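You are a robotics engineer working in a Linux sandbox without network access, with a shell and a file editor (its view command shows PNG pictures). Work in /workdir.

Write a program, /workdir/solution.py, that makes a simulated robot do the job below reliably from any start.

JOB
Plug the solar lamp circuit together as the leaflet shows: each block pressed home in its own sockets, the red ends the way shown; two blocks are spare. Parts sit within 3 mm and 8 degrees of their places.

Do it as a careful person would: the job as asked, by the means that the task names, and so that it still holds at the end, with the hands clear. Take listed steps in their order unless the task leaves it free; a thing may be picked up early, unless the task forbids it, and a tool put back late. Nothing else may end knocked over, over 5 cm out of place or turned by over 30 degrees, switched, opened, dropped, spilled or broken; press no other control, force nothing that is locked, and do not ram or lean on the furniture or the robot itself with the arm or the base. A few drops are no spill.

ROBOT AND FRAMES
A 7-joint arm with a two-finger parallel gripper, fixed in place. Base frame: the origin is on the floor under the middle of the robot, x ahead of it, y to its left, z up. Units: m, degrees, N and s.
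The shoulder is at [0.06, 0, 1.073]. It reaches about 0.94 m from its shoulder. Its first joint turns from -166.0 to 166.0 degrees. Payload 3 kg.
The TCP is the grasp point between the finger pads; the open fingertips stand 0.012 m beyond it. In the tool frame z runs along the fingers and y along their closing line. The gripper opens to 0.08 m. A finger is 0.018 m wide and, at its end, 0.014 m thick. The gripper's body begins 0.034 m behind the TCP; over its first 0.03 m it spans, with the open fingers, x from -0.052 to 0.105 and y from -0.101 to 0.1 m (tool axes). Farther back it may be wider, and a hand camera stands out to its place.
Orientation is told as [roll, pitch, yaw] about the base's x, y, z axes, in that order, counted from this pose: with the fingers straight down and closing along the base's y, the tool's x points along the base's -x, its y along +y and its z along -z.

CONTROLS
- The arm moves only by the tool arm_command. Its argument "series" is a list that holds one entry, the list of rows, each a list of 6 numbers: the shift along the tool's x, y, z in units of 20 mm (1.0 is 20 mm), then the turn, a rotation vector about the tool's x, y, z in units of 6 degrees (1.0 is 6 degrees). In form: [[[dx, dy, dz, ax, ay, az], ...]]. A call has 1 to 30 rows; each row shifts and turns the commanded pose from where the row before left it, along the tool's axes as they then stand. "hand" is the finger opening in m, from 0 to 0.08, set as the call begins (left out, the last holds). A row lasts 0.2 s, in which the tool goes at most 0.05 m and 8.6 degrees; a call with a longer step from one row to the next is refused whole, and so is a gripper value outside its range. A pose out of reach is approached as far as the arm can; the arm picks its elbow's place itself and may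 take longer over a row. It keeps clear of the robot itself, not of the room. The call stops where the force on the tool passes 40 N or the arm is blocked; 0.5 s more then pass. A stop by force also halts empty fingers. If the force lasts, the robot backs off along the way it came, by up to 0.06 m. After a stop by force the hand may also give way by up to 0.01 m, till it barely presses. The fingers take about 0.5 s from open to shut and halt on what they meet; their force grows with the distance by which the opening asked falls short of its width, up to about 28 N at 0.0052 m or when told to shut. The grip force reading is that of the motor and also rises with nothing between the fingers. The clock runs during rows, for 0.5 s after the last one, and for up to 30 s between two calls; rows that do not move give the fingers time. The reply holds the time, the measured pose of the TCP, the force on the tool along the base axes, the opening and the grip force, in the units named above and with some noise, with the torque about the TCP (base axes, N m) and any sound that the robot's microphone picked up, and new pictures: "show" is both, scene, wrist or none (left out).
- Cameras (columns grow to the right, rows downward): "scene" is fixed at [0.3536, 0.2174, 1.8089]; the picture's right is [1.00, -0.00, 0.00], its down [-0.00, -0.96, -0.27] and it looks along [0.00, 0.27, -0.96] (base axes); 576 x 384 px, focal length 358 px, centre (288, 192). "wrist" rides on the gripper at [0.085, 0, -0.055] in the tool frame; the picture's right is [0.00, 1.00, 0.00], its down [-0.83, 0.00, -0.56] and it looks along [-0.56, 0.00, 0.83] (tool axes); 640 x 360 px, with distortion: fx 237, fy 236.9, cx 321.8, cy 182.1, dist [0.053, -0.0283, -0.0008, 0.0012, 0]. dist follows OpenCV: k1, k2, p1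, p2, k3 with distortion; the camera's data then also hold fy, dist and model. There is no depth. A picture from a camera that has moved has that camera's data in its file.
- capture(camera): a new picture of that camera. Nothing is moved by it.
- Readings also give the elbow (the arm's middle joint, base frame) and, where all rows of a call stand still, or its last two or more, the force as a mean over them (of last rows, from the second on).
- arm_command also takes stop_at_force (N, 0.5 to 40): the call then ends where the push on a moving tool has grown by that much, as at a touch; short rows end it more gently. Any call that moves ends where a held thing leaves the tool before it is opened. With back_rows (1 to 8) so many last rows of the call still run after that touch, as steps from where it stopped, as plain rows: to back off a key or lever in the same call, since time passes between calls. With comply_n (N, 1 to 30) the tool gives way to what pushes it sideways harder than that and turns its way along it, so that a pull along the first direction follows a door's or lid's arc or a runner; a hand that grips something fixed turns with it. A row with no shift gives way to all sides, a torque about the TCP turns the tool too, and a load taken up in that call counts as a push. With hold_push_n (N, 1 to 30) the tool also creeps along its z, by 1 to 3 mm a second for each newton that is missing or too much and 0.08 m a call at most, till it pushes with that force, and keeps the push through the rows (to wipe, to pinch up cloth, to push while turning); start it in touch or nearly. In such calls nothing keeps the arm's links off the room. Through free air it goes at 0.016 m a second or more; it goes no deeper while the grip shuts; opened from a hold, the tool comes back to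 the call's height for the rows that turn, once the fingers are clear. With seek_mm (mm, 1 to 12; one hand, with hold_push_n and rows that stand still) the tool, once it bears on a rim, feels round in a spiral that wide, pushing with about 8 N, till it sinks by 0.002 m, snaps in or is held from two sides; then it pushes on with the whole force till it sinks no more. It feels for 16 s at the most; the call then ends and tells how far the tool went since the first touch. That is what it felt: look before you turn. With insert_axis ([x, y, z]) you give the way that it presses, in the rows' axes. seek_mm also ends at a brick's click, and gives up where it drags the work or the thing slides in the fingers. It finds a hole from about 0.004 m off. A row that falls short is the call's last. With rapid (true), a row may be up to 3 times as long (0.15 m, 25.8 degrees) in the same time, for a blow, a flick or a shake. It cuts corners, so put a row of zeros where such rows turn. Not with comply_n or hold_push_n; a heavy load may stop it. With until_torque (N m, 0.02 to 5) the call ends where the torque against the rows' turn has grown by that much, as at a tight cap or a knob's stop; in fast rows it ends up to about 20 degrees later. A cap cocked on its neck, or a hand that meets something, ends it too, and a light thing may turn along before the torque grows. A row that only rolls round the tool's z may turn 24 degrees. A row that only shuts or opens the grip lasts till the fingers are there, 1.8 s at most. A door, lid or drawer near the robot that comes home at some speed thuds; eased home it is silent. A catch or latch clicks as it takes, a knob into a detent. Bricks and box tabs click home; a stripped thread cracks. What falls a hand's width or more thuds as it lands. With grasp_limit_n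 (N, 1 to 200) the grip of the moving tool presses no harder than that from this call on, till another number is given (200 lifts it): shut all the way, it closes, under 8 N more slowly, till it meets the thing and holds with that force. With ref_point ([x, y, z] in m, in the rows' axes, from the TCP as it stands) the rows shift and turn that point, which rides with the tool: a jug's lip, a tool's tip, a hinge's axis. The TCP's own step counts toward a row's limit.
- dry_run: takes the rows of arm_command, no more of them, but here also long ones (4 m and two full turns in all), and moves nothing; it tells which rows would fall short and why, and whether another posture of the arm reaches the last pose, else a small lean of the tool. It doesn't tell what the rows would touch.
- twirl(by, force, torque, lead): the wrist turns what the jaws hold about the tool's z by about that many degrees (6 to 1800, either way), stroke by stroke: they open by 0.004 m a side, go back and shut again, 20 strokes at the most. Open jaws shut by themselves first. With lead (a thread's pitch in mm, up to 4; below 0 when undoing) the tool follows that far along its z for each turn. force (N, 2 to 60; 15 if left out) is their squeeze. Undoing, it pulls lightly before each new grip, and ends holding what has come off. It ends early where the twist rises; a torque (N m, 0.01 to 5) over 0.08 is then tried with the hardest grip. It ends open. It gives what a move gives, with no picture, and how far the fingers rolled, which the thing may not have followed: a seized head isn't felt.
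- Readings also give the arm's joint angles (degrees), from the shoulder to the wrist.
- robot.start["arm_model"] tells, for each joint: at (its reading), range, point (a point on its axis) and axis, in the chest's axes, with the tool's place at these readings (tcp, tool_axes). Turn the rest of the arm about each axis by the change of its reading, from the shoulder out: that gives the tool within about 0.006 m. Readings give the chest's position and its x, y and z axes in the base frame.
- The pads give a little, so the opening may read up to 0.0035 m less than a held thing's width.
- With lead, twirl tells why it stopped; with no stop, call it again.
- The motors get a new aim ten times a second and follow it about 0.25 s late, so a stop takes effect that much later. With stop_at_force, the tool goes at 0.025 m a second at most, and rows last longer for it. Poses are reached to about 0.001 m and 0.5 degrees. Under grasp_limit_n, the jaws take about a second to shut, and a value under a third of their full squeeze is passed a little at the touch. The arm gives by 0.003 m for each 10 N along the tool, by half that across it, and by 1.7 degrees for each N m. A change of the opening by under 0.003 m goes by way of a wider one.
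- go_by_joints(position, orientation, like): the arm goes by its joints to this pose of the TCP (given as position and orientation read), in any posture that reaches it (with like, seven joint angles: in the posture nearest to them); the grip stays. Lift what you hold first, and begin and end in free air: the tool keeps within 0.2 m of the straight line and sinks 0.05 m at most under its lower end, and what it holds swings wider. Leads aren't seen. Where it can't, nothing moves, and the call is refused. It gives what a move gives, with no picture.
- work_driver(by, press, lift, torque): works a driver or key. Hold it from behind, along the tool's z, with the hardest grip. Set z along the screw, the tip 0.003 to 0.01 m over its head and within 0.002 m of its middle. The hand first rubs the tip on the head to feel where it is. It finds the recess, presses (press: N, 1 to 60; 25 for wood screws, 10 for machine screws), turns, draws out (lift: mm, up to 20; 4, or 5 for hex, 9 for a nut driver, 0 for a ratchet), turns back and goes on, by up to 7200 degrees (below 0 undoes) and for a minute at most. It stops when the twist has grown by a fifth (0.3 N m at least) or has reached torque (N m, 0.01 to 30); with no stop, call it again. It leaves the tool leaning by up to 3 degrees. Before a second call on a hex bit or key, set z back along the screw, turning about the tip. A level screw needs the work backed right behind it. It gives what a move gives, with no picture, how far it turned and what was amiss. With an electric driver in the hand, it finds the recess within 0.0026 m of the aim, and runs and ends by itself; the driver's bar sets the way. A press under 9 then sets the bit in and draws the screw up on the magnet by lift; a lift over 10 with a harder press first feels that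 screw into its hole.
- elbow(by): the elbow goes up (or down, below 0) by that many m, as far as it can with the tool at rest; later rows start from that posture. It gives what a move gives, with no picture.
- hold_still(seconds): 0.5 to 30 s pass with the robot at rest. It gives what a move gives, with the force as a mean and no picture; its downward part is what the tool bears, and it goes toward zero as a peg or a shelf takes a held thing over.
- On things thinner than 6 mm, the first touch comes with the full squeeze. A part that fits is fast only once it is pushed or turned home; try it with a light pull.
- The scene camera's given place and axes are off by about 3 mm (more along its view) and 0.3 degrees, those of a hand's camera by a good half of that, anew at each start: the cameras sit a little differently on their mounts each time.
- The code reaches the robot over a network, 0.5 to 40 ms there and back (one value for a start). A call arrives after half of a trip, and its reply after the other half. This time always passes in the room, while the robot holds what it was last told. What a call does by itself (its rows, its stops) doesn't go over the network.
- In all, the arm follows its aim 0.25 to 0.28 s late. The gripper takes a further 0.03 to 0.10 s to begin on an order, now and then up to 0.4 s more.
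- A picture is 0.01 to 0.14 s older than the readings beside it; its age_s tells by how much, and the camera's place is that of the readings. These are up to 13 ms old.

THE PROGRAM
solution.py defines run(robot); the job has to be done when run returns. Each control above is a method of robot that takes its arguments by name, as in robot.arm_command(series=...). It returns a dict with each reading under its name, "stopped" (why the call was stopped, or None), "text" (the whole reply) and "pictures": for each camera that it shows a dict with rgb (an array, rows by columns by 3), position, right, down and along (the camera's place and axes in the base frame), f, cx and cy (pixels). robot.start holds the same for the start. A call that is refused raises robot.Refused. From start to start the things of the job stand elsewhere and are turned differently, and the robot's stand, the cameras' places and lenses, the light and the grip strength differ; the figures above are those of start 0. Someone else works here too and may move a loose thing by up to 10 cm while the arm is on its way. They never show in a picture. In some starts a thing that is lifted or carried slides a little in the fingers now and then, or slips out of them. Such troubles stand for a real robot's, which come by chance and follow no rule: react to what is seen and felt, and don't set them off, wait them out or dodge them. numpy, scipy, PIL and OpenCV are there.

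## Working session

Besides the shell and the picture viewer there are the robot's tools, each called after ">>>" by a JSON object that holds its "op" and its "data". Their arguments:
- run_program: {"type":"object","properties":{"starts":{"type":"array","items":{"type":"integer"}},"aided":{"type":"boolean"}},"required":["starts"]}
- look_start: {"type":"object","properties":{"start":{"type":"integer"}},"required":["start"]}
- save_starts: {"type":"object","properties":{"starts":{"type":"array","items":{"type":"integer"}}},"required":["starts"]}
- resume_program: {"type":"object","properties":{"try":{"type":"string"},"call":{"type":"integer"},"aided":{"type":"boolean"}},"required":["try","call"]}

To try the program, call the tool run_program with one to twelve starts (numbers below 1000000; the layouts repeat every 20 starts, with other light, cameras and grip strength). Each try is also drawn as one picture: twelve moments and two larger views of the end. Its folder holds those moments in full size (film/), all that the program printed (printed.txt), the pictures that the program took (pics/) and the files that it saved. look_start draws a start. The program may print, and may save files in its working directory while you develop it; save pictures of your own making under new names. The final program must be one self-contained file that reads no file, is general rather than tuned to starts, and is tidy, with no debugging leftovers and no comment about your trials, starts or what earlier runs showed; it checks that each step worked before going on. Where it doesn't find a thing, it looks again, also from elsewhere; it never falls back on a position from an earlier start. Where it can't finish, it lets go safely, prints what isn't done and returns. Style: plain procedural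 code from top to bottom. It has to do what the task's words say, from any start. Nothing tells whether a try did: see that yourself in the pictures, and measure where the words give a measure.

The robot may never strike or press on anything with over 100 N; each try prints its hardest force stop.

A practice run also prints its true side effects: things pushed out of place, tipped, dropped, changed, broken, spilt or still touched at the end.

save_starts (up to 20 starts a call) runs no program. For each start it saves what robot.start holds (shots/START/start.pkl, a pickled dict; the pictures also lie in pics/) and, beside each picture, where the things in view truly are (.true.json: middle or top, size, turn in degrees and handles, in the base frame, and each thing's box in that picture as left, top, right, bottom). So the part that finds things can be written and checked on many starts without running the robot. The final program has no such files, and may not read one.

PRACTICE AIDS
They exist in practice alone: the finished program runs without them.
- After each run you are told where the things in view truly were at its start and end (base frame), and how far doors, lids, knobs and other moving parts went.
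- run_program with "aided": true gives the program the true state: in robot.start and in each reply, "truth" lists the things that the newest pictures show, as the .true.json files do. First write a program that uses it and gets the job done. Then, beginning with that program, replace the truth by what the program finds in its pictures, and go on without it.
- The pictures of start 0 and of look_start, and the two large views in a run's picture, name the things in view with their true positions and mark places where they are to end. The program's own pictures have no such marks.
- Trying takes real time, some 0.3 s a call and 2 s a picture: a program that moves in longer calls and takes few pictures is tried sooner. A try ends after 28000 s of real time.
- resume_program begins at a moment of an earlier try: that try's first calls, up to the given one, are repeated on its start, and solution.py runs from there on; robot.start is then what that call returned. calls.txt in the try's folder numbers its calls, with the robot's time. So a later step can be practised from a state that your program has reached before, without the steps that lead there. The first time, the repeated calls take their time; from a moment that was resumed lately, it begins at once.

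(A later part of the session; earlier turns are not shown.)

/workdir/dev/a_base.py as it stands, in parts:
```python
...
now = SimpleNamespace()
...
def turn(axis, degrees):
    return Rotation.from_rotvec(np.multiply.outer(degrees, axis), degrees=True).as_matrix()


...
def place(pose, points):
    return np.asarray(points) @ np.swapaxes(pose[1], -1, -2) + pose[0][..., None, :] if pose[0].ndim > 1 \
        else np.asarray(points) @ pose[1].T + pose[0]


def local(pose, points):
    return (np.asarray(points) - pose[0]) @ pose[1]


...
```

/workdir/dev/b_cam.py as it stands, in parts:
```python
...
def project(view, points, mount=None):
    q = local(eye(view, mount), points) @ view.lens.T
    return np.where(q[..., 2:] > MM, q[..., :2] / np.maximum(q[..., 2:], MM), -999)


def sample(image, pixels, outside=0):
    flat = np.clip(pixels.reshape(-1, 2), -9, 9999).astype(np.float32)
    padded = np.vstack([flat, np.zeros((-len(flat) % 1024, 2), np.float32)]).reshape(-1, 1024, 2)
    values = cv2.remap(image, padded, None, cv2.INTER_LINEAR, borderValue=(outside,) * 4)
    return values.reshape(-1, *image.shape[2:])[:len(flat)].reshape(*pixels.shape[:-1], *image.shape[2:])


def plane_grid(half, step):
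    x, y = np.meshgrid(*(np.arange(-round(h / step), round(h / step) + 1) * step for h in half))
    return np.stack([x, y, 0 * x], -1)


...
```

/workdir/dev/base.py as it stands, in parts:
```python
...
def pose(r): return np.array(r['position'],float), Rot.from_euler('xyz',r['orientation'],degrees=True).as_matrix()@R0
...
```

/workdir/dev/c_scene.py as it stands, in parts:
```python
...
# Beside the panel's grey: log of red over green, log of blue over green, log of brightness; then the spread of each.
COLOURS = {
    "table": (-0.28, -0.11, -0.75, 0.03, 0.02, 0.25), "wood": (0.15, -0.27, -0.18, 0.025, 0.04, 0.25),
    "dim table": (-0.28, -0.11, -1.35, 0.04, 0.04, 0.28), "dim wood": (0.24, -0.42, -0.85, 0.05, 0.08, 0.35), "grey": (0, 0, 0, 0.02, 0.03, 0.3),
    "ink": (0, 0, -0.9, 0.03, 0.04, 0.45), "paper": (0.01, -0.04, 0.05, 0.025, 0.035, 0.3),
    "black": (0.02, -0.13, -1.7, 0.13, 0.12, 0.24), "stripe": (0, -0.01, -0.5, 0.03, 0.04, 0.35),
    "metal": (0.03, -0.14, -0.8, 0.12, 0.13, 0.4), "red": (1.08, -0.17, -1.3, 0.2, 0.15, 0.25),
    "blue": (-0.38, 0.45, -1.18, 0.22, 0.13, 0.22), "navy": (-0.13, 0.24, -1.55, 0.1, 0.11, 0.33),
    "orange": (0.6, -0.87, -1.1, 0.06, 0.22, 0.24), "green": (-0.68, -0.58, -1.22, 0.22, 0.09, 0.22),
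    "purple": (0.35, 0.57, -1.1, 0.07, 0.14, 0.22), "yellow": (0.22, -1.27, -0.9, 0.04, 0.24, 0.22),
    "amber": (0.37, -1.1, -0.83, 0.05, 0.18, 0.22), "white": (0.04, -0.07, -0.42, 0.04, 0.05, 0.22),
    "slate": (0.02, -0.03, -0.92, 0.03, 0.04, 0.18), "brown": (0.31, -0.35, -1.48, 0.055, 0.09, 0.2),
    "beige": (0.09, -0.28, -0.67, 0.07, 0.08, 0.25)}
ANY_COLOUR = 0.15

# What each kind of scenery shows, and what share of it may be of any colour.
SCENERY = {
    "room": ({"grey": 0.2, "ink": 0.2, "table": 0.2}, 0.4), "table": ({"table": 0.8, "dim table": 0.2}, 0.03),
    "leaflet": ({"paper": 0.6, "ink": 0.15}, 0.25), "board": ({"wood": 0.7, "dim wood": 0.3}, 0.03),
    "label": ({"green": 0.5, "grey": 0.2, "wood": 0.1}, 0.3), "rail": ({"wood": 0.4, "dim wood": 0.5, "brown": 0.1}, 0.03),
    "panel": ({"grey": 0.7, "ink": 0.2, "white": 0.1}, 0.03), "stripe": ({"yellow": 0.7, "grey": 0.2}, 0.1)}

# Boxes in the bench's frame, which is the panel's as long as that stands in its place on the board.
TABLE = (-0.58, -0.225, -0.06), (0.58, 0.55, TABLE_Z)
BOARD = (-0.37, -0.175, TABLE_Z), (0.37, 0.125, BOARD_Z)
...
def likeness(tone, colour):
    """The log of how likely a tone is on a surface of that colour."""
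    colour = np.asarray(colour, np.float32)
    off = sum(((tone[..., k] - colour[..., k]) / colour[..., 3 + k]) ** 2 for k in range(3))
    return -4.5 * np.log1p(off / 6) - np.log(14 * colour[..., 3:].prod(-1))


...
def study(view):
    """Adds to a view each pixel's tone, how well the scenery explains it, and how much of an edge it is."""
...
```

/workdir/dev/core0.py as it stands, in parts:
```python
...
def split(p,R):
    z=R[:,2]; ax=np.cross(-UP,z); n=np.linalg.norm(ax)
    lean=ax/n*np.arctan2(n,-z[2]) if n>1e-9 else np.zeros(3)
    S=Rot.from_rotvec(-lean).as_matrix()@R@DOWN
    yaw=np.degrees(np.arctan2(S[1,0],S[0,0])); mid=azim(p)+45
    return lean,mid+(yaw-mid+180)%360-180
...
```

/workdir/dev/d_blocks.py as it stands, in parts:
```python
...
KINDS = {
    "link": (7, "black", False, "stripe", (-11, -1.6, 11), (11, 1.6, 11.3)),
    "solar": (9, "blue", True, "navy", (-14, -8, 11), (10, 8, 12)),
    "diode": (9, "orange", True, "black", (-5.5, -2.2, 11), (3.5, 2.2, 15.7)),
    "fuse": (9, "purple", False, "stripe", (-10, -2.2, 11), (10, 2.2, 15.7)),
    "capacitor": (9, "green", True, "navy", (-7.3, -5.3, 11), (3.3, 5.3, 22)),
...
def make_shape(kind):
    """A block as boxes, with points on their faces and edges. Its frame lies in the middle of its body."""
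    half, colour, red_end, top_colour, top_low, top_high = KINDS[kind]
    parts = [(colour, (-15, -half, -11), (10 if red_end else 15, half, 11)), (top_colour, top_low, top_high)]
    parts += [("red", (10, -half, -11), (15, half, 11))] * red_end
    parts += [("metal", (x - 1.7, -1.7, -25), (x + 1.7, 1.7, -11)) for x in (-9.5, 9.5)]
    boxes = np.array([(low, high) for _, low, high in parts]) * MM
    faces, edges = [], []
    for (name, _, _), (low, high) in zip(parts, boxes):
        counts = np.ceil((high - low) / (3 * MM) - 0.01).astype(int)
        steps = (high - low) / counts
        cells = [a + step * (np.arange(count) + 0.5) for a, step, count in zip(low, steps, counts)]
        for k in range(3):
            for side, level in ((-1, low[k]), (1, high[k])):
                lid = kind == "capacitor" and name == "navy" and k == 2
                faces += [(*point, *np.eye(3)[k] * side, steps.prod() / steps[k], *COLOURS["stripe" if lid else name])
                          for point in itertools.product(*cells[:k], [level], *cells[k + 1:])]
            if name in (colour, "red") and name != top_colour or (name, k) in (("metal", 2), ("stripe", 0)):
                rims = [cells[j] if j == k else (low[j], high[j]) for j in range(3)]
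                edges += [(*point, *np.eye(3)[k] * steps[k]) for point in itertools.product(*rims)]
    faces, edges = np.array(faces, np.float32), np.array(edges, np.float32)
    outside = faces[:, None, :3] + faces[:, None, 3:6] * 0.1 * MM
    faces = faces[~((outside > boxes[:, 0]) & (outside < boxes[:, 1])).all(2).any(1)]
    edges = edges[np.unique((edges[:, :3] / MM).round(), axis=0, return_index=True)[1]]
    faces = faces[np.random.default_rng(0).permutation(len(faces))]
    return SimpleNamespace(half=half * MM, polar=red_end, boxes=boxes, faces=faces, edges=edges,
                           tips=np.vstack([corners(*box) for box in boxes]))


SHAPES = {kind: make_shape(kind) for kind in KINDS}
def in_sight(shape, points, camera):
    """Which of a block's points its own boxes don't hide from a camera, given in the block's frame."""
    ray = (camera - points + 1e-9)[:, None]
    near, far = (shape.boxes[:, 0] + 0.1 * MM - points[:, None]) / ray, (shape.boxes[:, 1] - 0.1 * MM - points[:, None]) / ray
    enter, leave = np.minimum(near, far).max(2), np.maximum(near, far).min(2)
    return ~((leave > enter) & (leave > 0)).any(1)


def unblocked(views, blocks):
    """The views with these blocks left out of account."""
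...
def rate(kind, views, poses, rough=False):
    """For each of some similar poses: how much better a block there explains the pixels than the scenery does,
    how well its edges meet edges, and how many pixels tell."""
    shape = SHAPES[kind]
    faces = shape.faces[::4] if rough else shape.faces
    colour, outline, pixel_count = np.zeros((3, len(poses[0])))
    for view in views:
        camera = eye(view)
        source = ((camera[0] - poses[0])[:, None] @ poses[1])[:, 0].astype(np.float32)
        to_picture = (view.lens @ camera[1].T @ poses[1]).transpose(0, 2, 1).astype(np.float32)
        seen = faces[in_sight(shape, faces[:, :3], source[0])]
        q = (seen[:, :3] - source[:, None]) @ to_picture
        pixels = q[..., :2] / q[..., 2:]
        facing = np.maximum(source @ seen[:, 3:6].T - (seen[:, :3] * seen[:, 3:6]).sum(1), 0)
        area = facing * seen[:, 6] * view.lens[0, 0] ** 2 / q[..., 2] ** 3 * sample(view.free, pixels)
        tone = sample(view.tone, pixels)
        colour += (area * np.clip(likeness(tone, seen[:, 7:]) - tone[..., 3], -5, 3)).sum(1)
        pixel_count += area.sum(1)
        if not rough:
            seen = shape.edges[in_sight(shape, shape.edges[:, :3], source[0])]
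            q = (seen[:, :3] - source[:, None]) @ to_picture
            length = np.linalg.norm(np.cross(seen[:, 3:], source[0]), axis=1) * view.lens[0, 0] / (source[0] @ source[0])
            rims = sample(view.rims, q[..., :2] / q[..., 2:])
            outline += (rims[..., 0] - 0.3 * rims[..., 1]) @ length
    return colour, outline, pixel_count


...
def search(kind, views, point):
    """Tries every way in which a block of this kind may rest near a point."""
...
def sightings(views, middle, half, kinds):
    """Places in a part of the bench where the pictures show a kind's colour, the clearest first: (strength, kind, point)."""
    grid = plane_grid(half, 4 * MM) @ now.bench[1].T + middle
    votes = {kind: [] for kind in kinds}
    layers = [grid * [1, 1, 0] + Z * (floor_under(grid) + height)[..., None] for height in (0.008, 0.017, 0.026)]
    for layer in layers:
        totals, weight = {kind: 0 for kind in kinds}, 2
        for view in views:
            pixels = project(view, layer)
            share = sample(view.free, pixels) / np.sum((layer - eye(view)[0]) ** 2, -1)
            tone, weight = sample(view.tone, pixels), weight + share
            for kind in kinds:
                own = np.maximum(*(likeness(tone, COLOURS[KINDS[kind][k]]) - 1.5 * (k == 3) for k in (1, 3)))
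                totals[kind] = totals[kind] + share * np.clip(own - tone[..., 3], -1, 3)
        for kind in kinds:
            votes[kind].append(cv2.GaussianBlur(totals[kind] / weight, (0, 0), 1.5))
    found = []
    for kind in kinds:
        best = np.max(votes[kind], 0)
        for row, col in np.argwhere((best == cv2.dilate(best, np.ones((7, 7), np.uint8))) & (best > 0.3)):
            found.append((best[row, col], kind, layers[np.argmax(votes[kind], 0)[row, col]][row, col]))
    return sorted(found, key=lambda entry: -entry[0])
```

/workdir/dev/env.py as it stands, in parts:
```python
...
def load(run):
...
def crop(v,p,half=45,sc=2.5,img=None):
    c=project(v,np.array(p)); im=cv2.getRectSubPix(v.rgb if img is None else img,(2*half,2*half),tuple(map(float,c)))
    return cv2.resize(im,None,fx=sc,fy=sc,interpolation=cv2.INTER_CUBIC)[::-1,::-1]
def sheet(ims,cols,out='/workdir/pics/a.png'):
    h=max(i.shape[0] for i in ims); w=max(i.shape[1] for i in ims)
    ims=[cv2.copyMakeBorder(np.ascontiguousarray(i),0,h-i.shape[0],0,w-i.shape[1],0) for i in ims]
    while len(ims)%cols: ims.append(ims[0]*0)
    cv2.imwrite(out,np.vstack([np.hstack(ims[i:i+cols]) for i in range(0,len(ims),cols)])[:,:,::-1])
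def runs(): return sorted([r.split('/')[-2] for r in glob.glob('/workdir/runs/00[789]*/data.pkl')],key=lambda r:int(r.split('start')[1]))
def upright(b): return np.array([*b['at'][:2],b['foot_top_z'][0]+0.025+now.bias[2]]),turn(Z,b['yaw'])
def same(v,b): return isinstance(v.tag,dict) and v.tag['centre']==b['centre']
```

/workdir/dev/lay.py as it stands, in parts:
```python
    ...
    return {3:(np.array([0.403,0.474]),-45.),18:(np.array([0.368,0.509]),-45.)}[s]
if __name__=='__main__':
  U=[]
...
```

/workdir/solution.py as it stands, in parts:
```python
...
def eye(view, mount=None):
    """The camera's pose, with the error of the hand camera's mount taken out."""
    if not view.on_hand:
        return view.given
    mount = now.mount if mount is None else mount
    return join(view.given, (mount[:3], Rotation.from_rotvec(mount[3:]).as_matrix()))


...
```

View /workdir/pics/a.png

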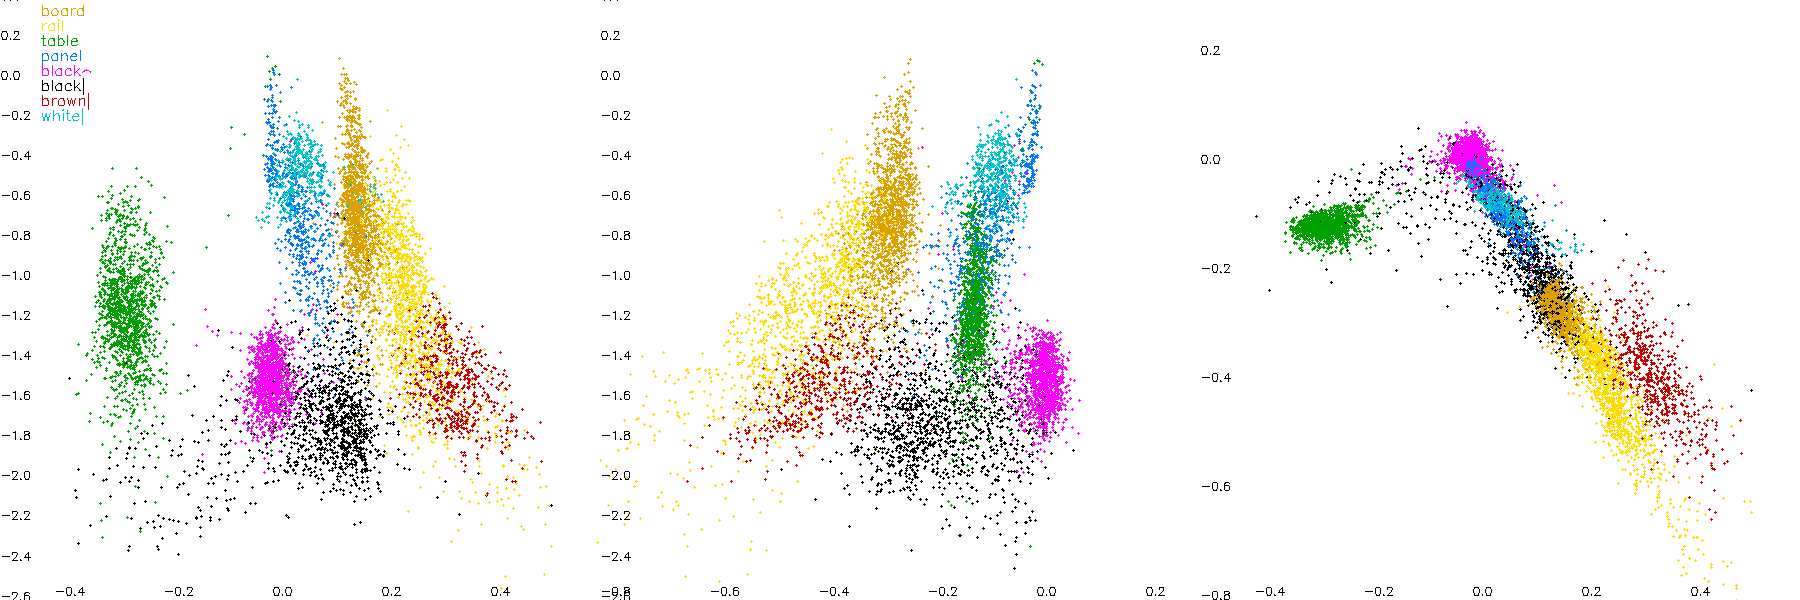

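```bash
cd /workdir && python3 - <<'E'
s=open('dev/c_scene.py').read()
a=s.index('COLOURS = {'); b=s.index('# Boxes in the bench')
s=s[:a]+'''COLOURS = {
    "table": (-0.275, -0.11, -0.95, 0.035, 0.022, 0.38), "wood": (0.15, -0.28, -0.5, 0.025, 0.04, 0.4),
    "dim wood": (0.25, -0.42, -1.2, 0.05, 0.1, 0.4), "grey": (0, -0.005, -0.15, 0.02, 0.025, 0.35),
    "dim grey": (0.05, -0.09, -0.8, 0.045, 0.06, 0.33), "ink": (0, 0, -0.9, 0.03, 0.04, 0.45),
    "paper": (0.02, -0.04, -0.1, 0.025, 0.03, 0.38), "metal": (0.03, -0.1, -0.8, 0.11, 0.12, 0.38),
    "black": (0.05, -0.15, -1.8, 0.13, 0.11, 0.21), "lit black": (0, 0.01, -1.48, 0.04, 0.04, 0.22),
    "stripe": (0, -0.01, -0.5, 0.03, 0.04, 0.33), "red": (1.1, -0.19, -1.32, 0.19, 0.15, 0.23),
    "blue": (-0.38, 0.45, -1.18, 0.22, 0.13, 0.22), "navy": (-0.12, 0.23, -1.55, 0.1, 0.11, 0.33),
    "orange": (0.6, -0.83, -1.1, 0.06, 0.22, 0.22), "green": (-0.72, -0.58, -1.25, 0.23, 0.12, 0.22),
    "purple": (0.35, 0.59, -1.1, 0.06, 0.12, 0.22), "yellow": (0.22, -1.27, -0.88, 0.04, 0.24, 0.22),
    "amber": (0.37, -1.18, -0.9, 0.05, 0.22, 0.22), "white": (0.04, -0.06, -0.45, 0.035, 0.04, 0.2),
    "slate": (-0.01, 0, -0.97, 0.045, 0.04, 0.17), "brown": (0.33, -0.39, -1.54, 0.055, 0.08, 0.2),
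    "lit brown": (0.28, -0.2, -1.35, 0.04, 0.05, 0.17), "beige": (0.12, -0.28, -0.72, 0.075, 0.075, 0.23)}
ANY_COLOUR = 0.15

# What each kind of scenery shows, and what share of it may be of any colour.
SCENERY = {
    "room": ({"grey": 0.2, "ink": 0.2, "table": 0.2}, 0.4), "table": ({"table": 1}, 0.03),
    "leaflet": ({"paper": 0.6, "ink": 0.15}, 0.25), "board": ({"wood": 0.8, "dim wood": 0.2}, 0.03),
    "label": ({"green": 0.4, "table": 0.1, "grey": 0.2, "wood": 0.1}, 0.3), "rail": ({"wood": 0.2, "dim wood": 0.8}, 0.05),
    "panel": ({"grey": 0.6, "ink": 0.15, "dim grey": 0.25}, 0.03), "stripe": ({"yellow": 0.7, "grey": 0.2}, 0.1)}

'''+s[b:]
open('dev/c_scene.py','w').write(s)
s=open('dev/d_blocks.py').read()
s=s.replace('''                lid = kind == "capacitor" and name == "navy" and k == 2
                faces += [(*point, *np.eye(3)[k] * side, steps.prod() / steps[k], *COLOURS["stripe" if lid else name])
''','''                look = "stripe" if (kind, name, k) == ("capacitor", "navy", 2) else name
                looks = *COLOURS[look], *COLOURS.get("lit " + look, COLOURS[look])
                faces += [(*point, *np.eye(3)[k] * side, steps.prod() / steps[k], *looks)
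''')
s=s.replace('''        colour += (area * np.clip(likeness(tone, seen[:, 7:]) - tone''','''        looks = np.where(seen[:, 3:6] @ poses[1][0, 2:].T > 0.7, seen[:, 13:], seen[:, 7:13])
        colour += (area * np.clip(likeness(tone, looks) - tone''')
s=s.replace('''own = np.maximum(*(likeness(tone, COLOURS[KINDS[kind][k]]) - 1.5 * (k == 3) for k in (1, 3)))''','''body, top = KINDS[kind][1], KINDS[kind][3]
                own = np.maximum(likeness(tone, COLOURS[top]) - 1.5, likeness(tone, COLOURS[body]))
                own = np.maximum(own, likeness(tone, COLOURS.get("lit " + body, COLOURS[body])))''')
open('dev/d_blocks.py','w').write(s)
E
cat > dev/t_blk.py <<'E'
import os; os.environ['OMP_NUM_THREADS']=os.environ['OPENBLAS_NUM_THREADS']='1'
exec(open('/workdir/dev/env.py').read())
cv2.setNumThreads(1)
def draw(v,fit,half=45,sc=2.5):
    c=project(v,fit.pose[0]); im=np.ascontiguousarray(crop(v,fit.pose[0],half,sc)[::-1,::-1]); sh=SHAPES[fit.kind]
    e=sh.edges[in_sight(sh,sh.edges[:,:3],local(fit.pose,eye(v)[0]))]
    for p in (project(v,place(fit.pose,e[:,:3]))-c+half)*sc-.5: cv2.circle(im,tuple((p*16).astype(int)),10,(0,255,255),-1,cv2.LINE_AA,4)
    return im[::-1,::-1]
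def errs(b,f):
    tips=place(f.pose,SHAPES[f.kind].tips); tilt=np.degrees(np.arccos(f.pose[1][2,2]))
    if b['tilt']<2:
        T=upright(b); d=local(T,f.pose[0])*1000; R=f.pose[1]
        if not SHAPES[f.kind].polar and R[:,0]@T[1][:,0]<0: R=R@turn(Z,180)
        return d,Rotation.from_matrix(T[1].T@R).as_rotvec(degrees=True)
    return ((tips.min(0)+tips.max(0))/2-b['at'])*1000,np.array([tilt-b['tilt'],0,0])
def job(r):
    V,B=load(r); E=[]; ims=[]
    for b in B:
        W=unblocked([study(v) for v in V if same(v,b)],[])
        if not W: continue
        s=sightings(W,b['at']+[.002,.001,0],(.02,.02),[b['kind']])
        if not s: print(r,b['kind'],'no sighting'); continue
        s=min(s,key=lambda e:np.linalg.norm(e[2]-b['at']))
        f=search(b['kind'],W,s[2])
        if f is None: print(r,b['kind'],'none'); ims+=[crop(v,b['at'],40,2.5) for v in W]; continue
        d,a=errs(b,f)
        if b['tilt']<2: E.append([list(KINDS).index(b['kind']),*d,*a,f.mark,s[0],np.linalg.norm((s[2]-f.pose[0])[:2])*1000])
        bad=np.abs(d).max()>(1.7 if b['tilt']<2 else 4) or np.abs(a).max()>4.5
        if bad: print(r,b['kind'],b['tilt'],d.round(1),a.round(1),round(f.mark,2),round(s[0],2)); ims+=[draw(v,f,40,2.5) for v in W]
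        for v in V: v.tone=v.edge=None
    return E,ims
if __name__=='__main__' and sys.argv[0].endswith('t_blk.py'):
  import multiprocessing as mp
  R=mp.Pool(2).map(job,[r for r in runs() if r.split('start')[1] in sys.argv[1].split(',') or sys.argv[1]=='all'],1)
  E=np.array([e for r in R for e in r[0]]); ims=[e for r in R for e in r[1]]
  for k,n in enumerate(KINDS): e=E[E[:,0]==k,1:]; print(f'{n:15s}',np.median(e[:,:7],0).round(1),e[:,:6].std(0).round(1),e[:,6:8].min(0).round(2),e[:,8].max().round(1))
  if ims: sheet(ims[:45],9)
E
time python3 dev/t_blk.py all
```

```text
009_start0 spare lamp 0 [ 0.5  0.  -0.4] [ 5.5  1.1 -0.7] 2.55 2.05
007_start6 link 0 [ 0.1  0.9 -0.9] [5.3 1.3 2.8] 1.11 1.87
009_start8 link 0 [ 0.1  0.9 -0.7] [ 4.8 -3.3 -2.7] 1.85 2.05
009_start12 link 180 [-0.3  0.  -1.5] [-5.4  0.   0. ] 1.3 2.37
009_start16 solar 180 [-0.3 -0.3  0.5] [-6.4  0.   0. ] 1.78 2.39
009_start7 spare lamp 0 [-0.4  0.4 -0.1] [ 4.8 -0.1 -1. ] 2.19 2.15
009_start7 link 0 [ 0.5  0.8 -0.8] [ 4.8 -0.1  3. ] 2.42 2.51
008_start9 link 180 [ 0.7  1.9 -1.4] [-4.9  0.   0. ] 2.07 2.27
009_start15 link 180 [1.7 0.5 1.2] [-8.5  0.   0. ] 2.14 2.34
link            [ 0.1  0.  -0.3 -0.   0.1 -0.1  2. ] [0.5 0.5 0.4 2.  1.7 1.6] [1.11 1.87] 5.6
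solar           [-0.1  0.2  0.4  0.2  0.5 -0.4  2.9] [0.4 0.3 0.3 1.7 0.7 0.7] [2.51 2.46] 7.7
diode           [ 0.  -0.  -0.2 -0.1 -0.2  0.1  2.6] [0.6 0.4 0.3 1.  0.5 0.8] [2.41 2.15] 9.0
fuse            [ 0.   0.   0.1  0.1 -0.3  0.2  2.8] [0.4 0.5 0.3 0.6 1.  0.7] [2.55 2.52] 3.9
capacitor       [-0.   0.   0.2 -0.2 -0.5  0.1  2.6] [0.4 0.3 0.3 0.7 0.5 0.6] [2.34 2.02] 8.2
lamp            [ 0.1 -0.1 -0.3  0.6  0.1  0.2  2.3] [0.4 0.3 0.3 1.7 1.1 0.9] [1.48 2.01] 8.0
resistor        [ 0.  -0.2 -0.1  0.1  0.5  0.2  2.4] [0.4 0.4 0.3 0.8 1.6 0.5] [2.32 2.49] 2.8
spare lamp      [ 0.   0.4 -0.1  0.1  0.9 -0.1  2.3] [0.4 0.6 0.3 2.  0.5 0.5] [1.91 1.99] 9.1
spare resistor  [ 0.3 -0.3 -0.2 -0.7 -0.4  0.3  1.9] [0.4 0.5 0.3 1.  0.8 1.3] [1.55 1.88] 8.1
real	3m1.898s
user	4m9.769s
sys	1m31.148s
```

```bash
cd /workdir && grep -rh -i -m3 -E "fall short|snap" runs/00[3-6]*/printed.txt | cut -c1-600 | head -12; grep -h -i "dry" runs/00[3-6]*/calls.txt | head -3 | cut -c1-300; python3 - <<'E'
exec(open('dev/env.py').read())
V,B=load('009_start7')
ims=[]
for v in [v for v in V if v.tag=='survey'][1:3]:
    for u in(-.2,.2):
        g=plane_grid((.03,.02),.0002)[::-1]+[u,-.08,-.006]; im=sample(v.rgb,project(v,place(now.panel,g)))
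        if im.mean()>30 and sample(v.free,project(v,place(now.panel,g))).mean()>.9: print(im.mean((1,2))[::5].round()); ims.append(im)
E
```

```text
{'stopped': None, 'text': 'would fall short: row 1 (row 1: the arm is stretched; short by 0.03 m and 0.0 degrees; no clear posture reaches the last pose from here)', 'would fall short': 'row 1 (row 1: the arm is stretched; short by 0.03 m and 0.0 degrees; no clear posture reaches the last pose from here)', 'pictures': {}}
11 [0.2892, 0.4729, 0.7968] [-0.2, 0.0, 45.3] [0.9, -2.9, 3.2] [-0.05, -0.01, 0.04] 0.0136 33.3 None [('mean force', [0.39, -2.0, 3.26]), ('heard', 'snap')]
11 [0.2893, 0.4722, 0.7967] [-0.1, 0.0, 45.4] [-2.7, 0.5, 2.8] [-0.01, 0.05, 0.08] 0.0137 32.9 None [('mean force', [-2.54, 1.11, 2.57]), ('heard', 'snap')]
11 [0.2899, 0.4717, 0.7968] [0.2, -0.1, 45.0] [-7.3, -0.6, 5.1] [-0.06, -0.04, -0.05] 0.0136 32.8 None [('mean force', [-6.21, -2.01, 5.19]), ('heard', 'snap')]
11 22.7 s dry_run
[73. 70. 67. 66. 65. 64. 61. 58. 57. 57. 57. 62. 69. 72. 70. 68. 67. 60. 46. 33. 31. 31. 39. 60. 75. 77. 74. 75. 77. 72. 61. 54. 49. 47. 45. 42. 39. 40. 42. 46. 48.]
[65. 63. 62. 64. 65. 65. 62. 58. 54. 53. 54. 60. 67. 70. 68. 67. 65. 55. 39. 31. 30. 33. 42. 61. 74. 75. 73. 73. 72. 61. 47. 42. 44. 42. 40. 47. 54. 57. 59. 62. 66.]
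```

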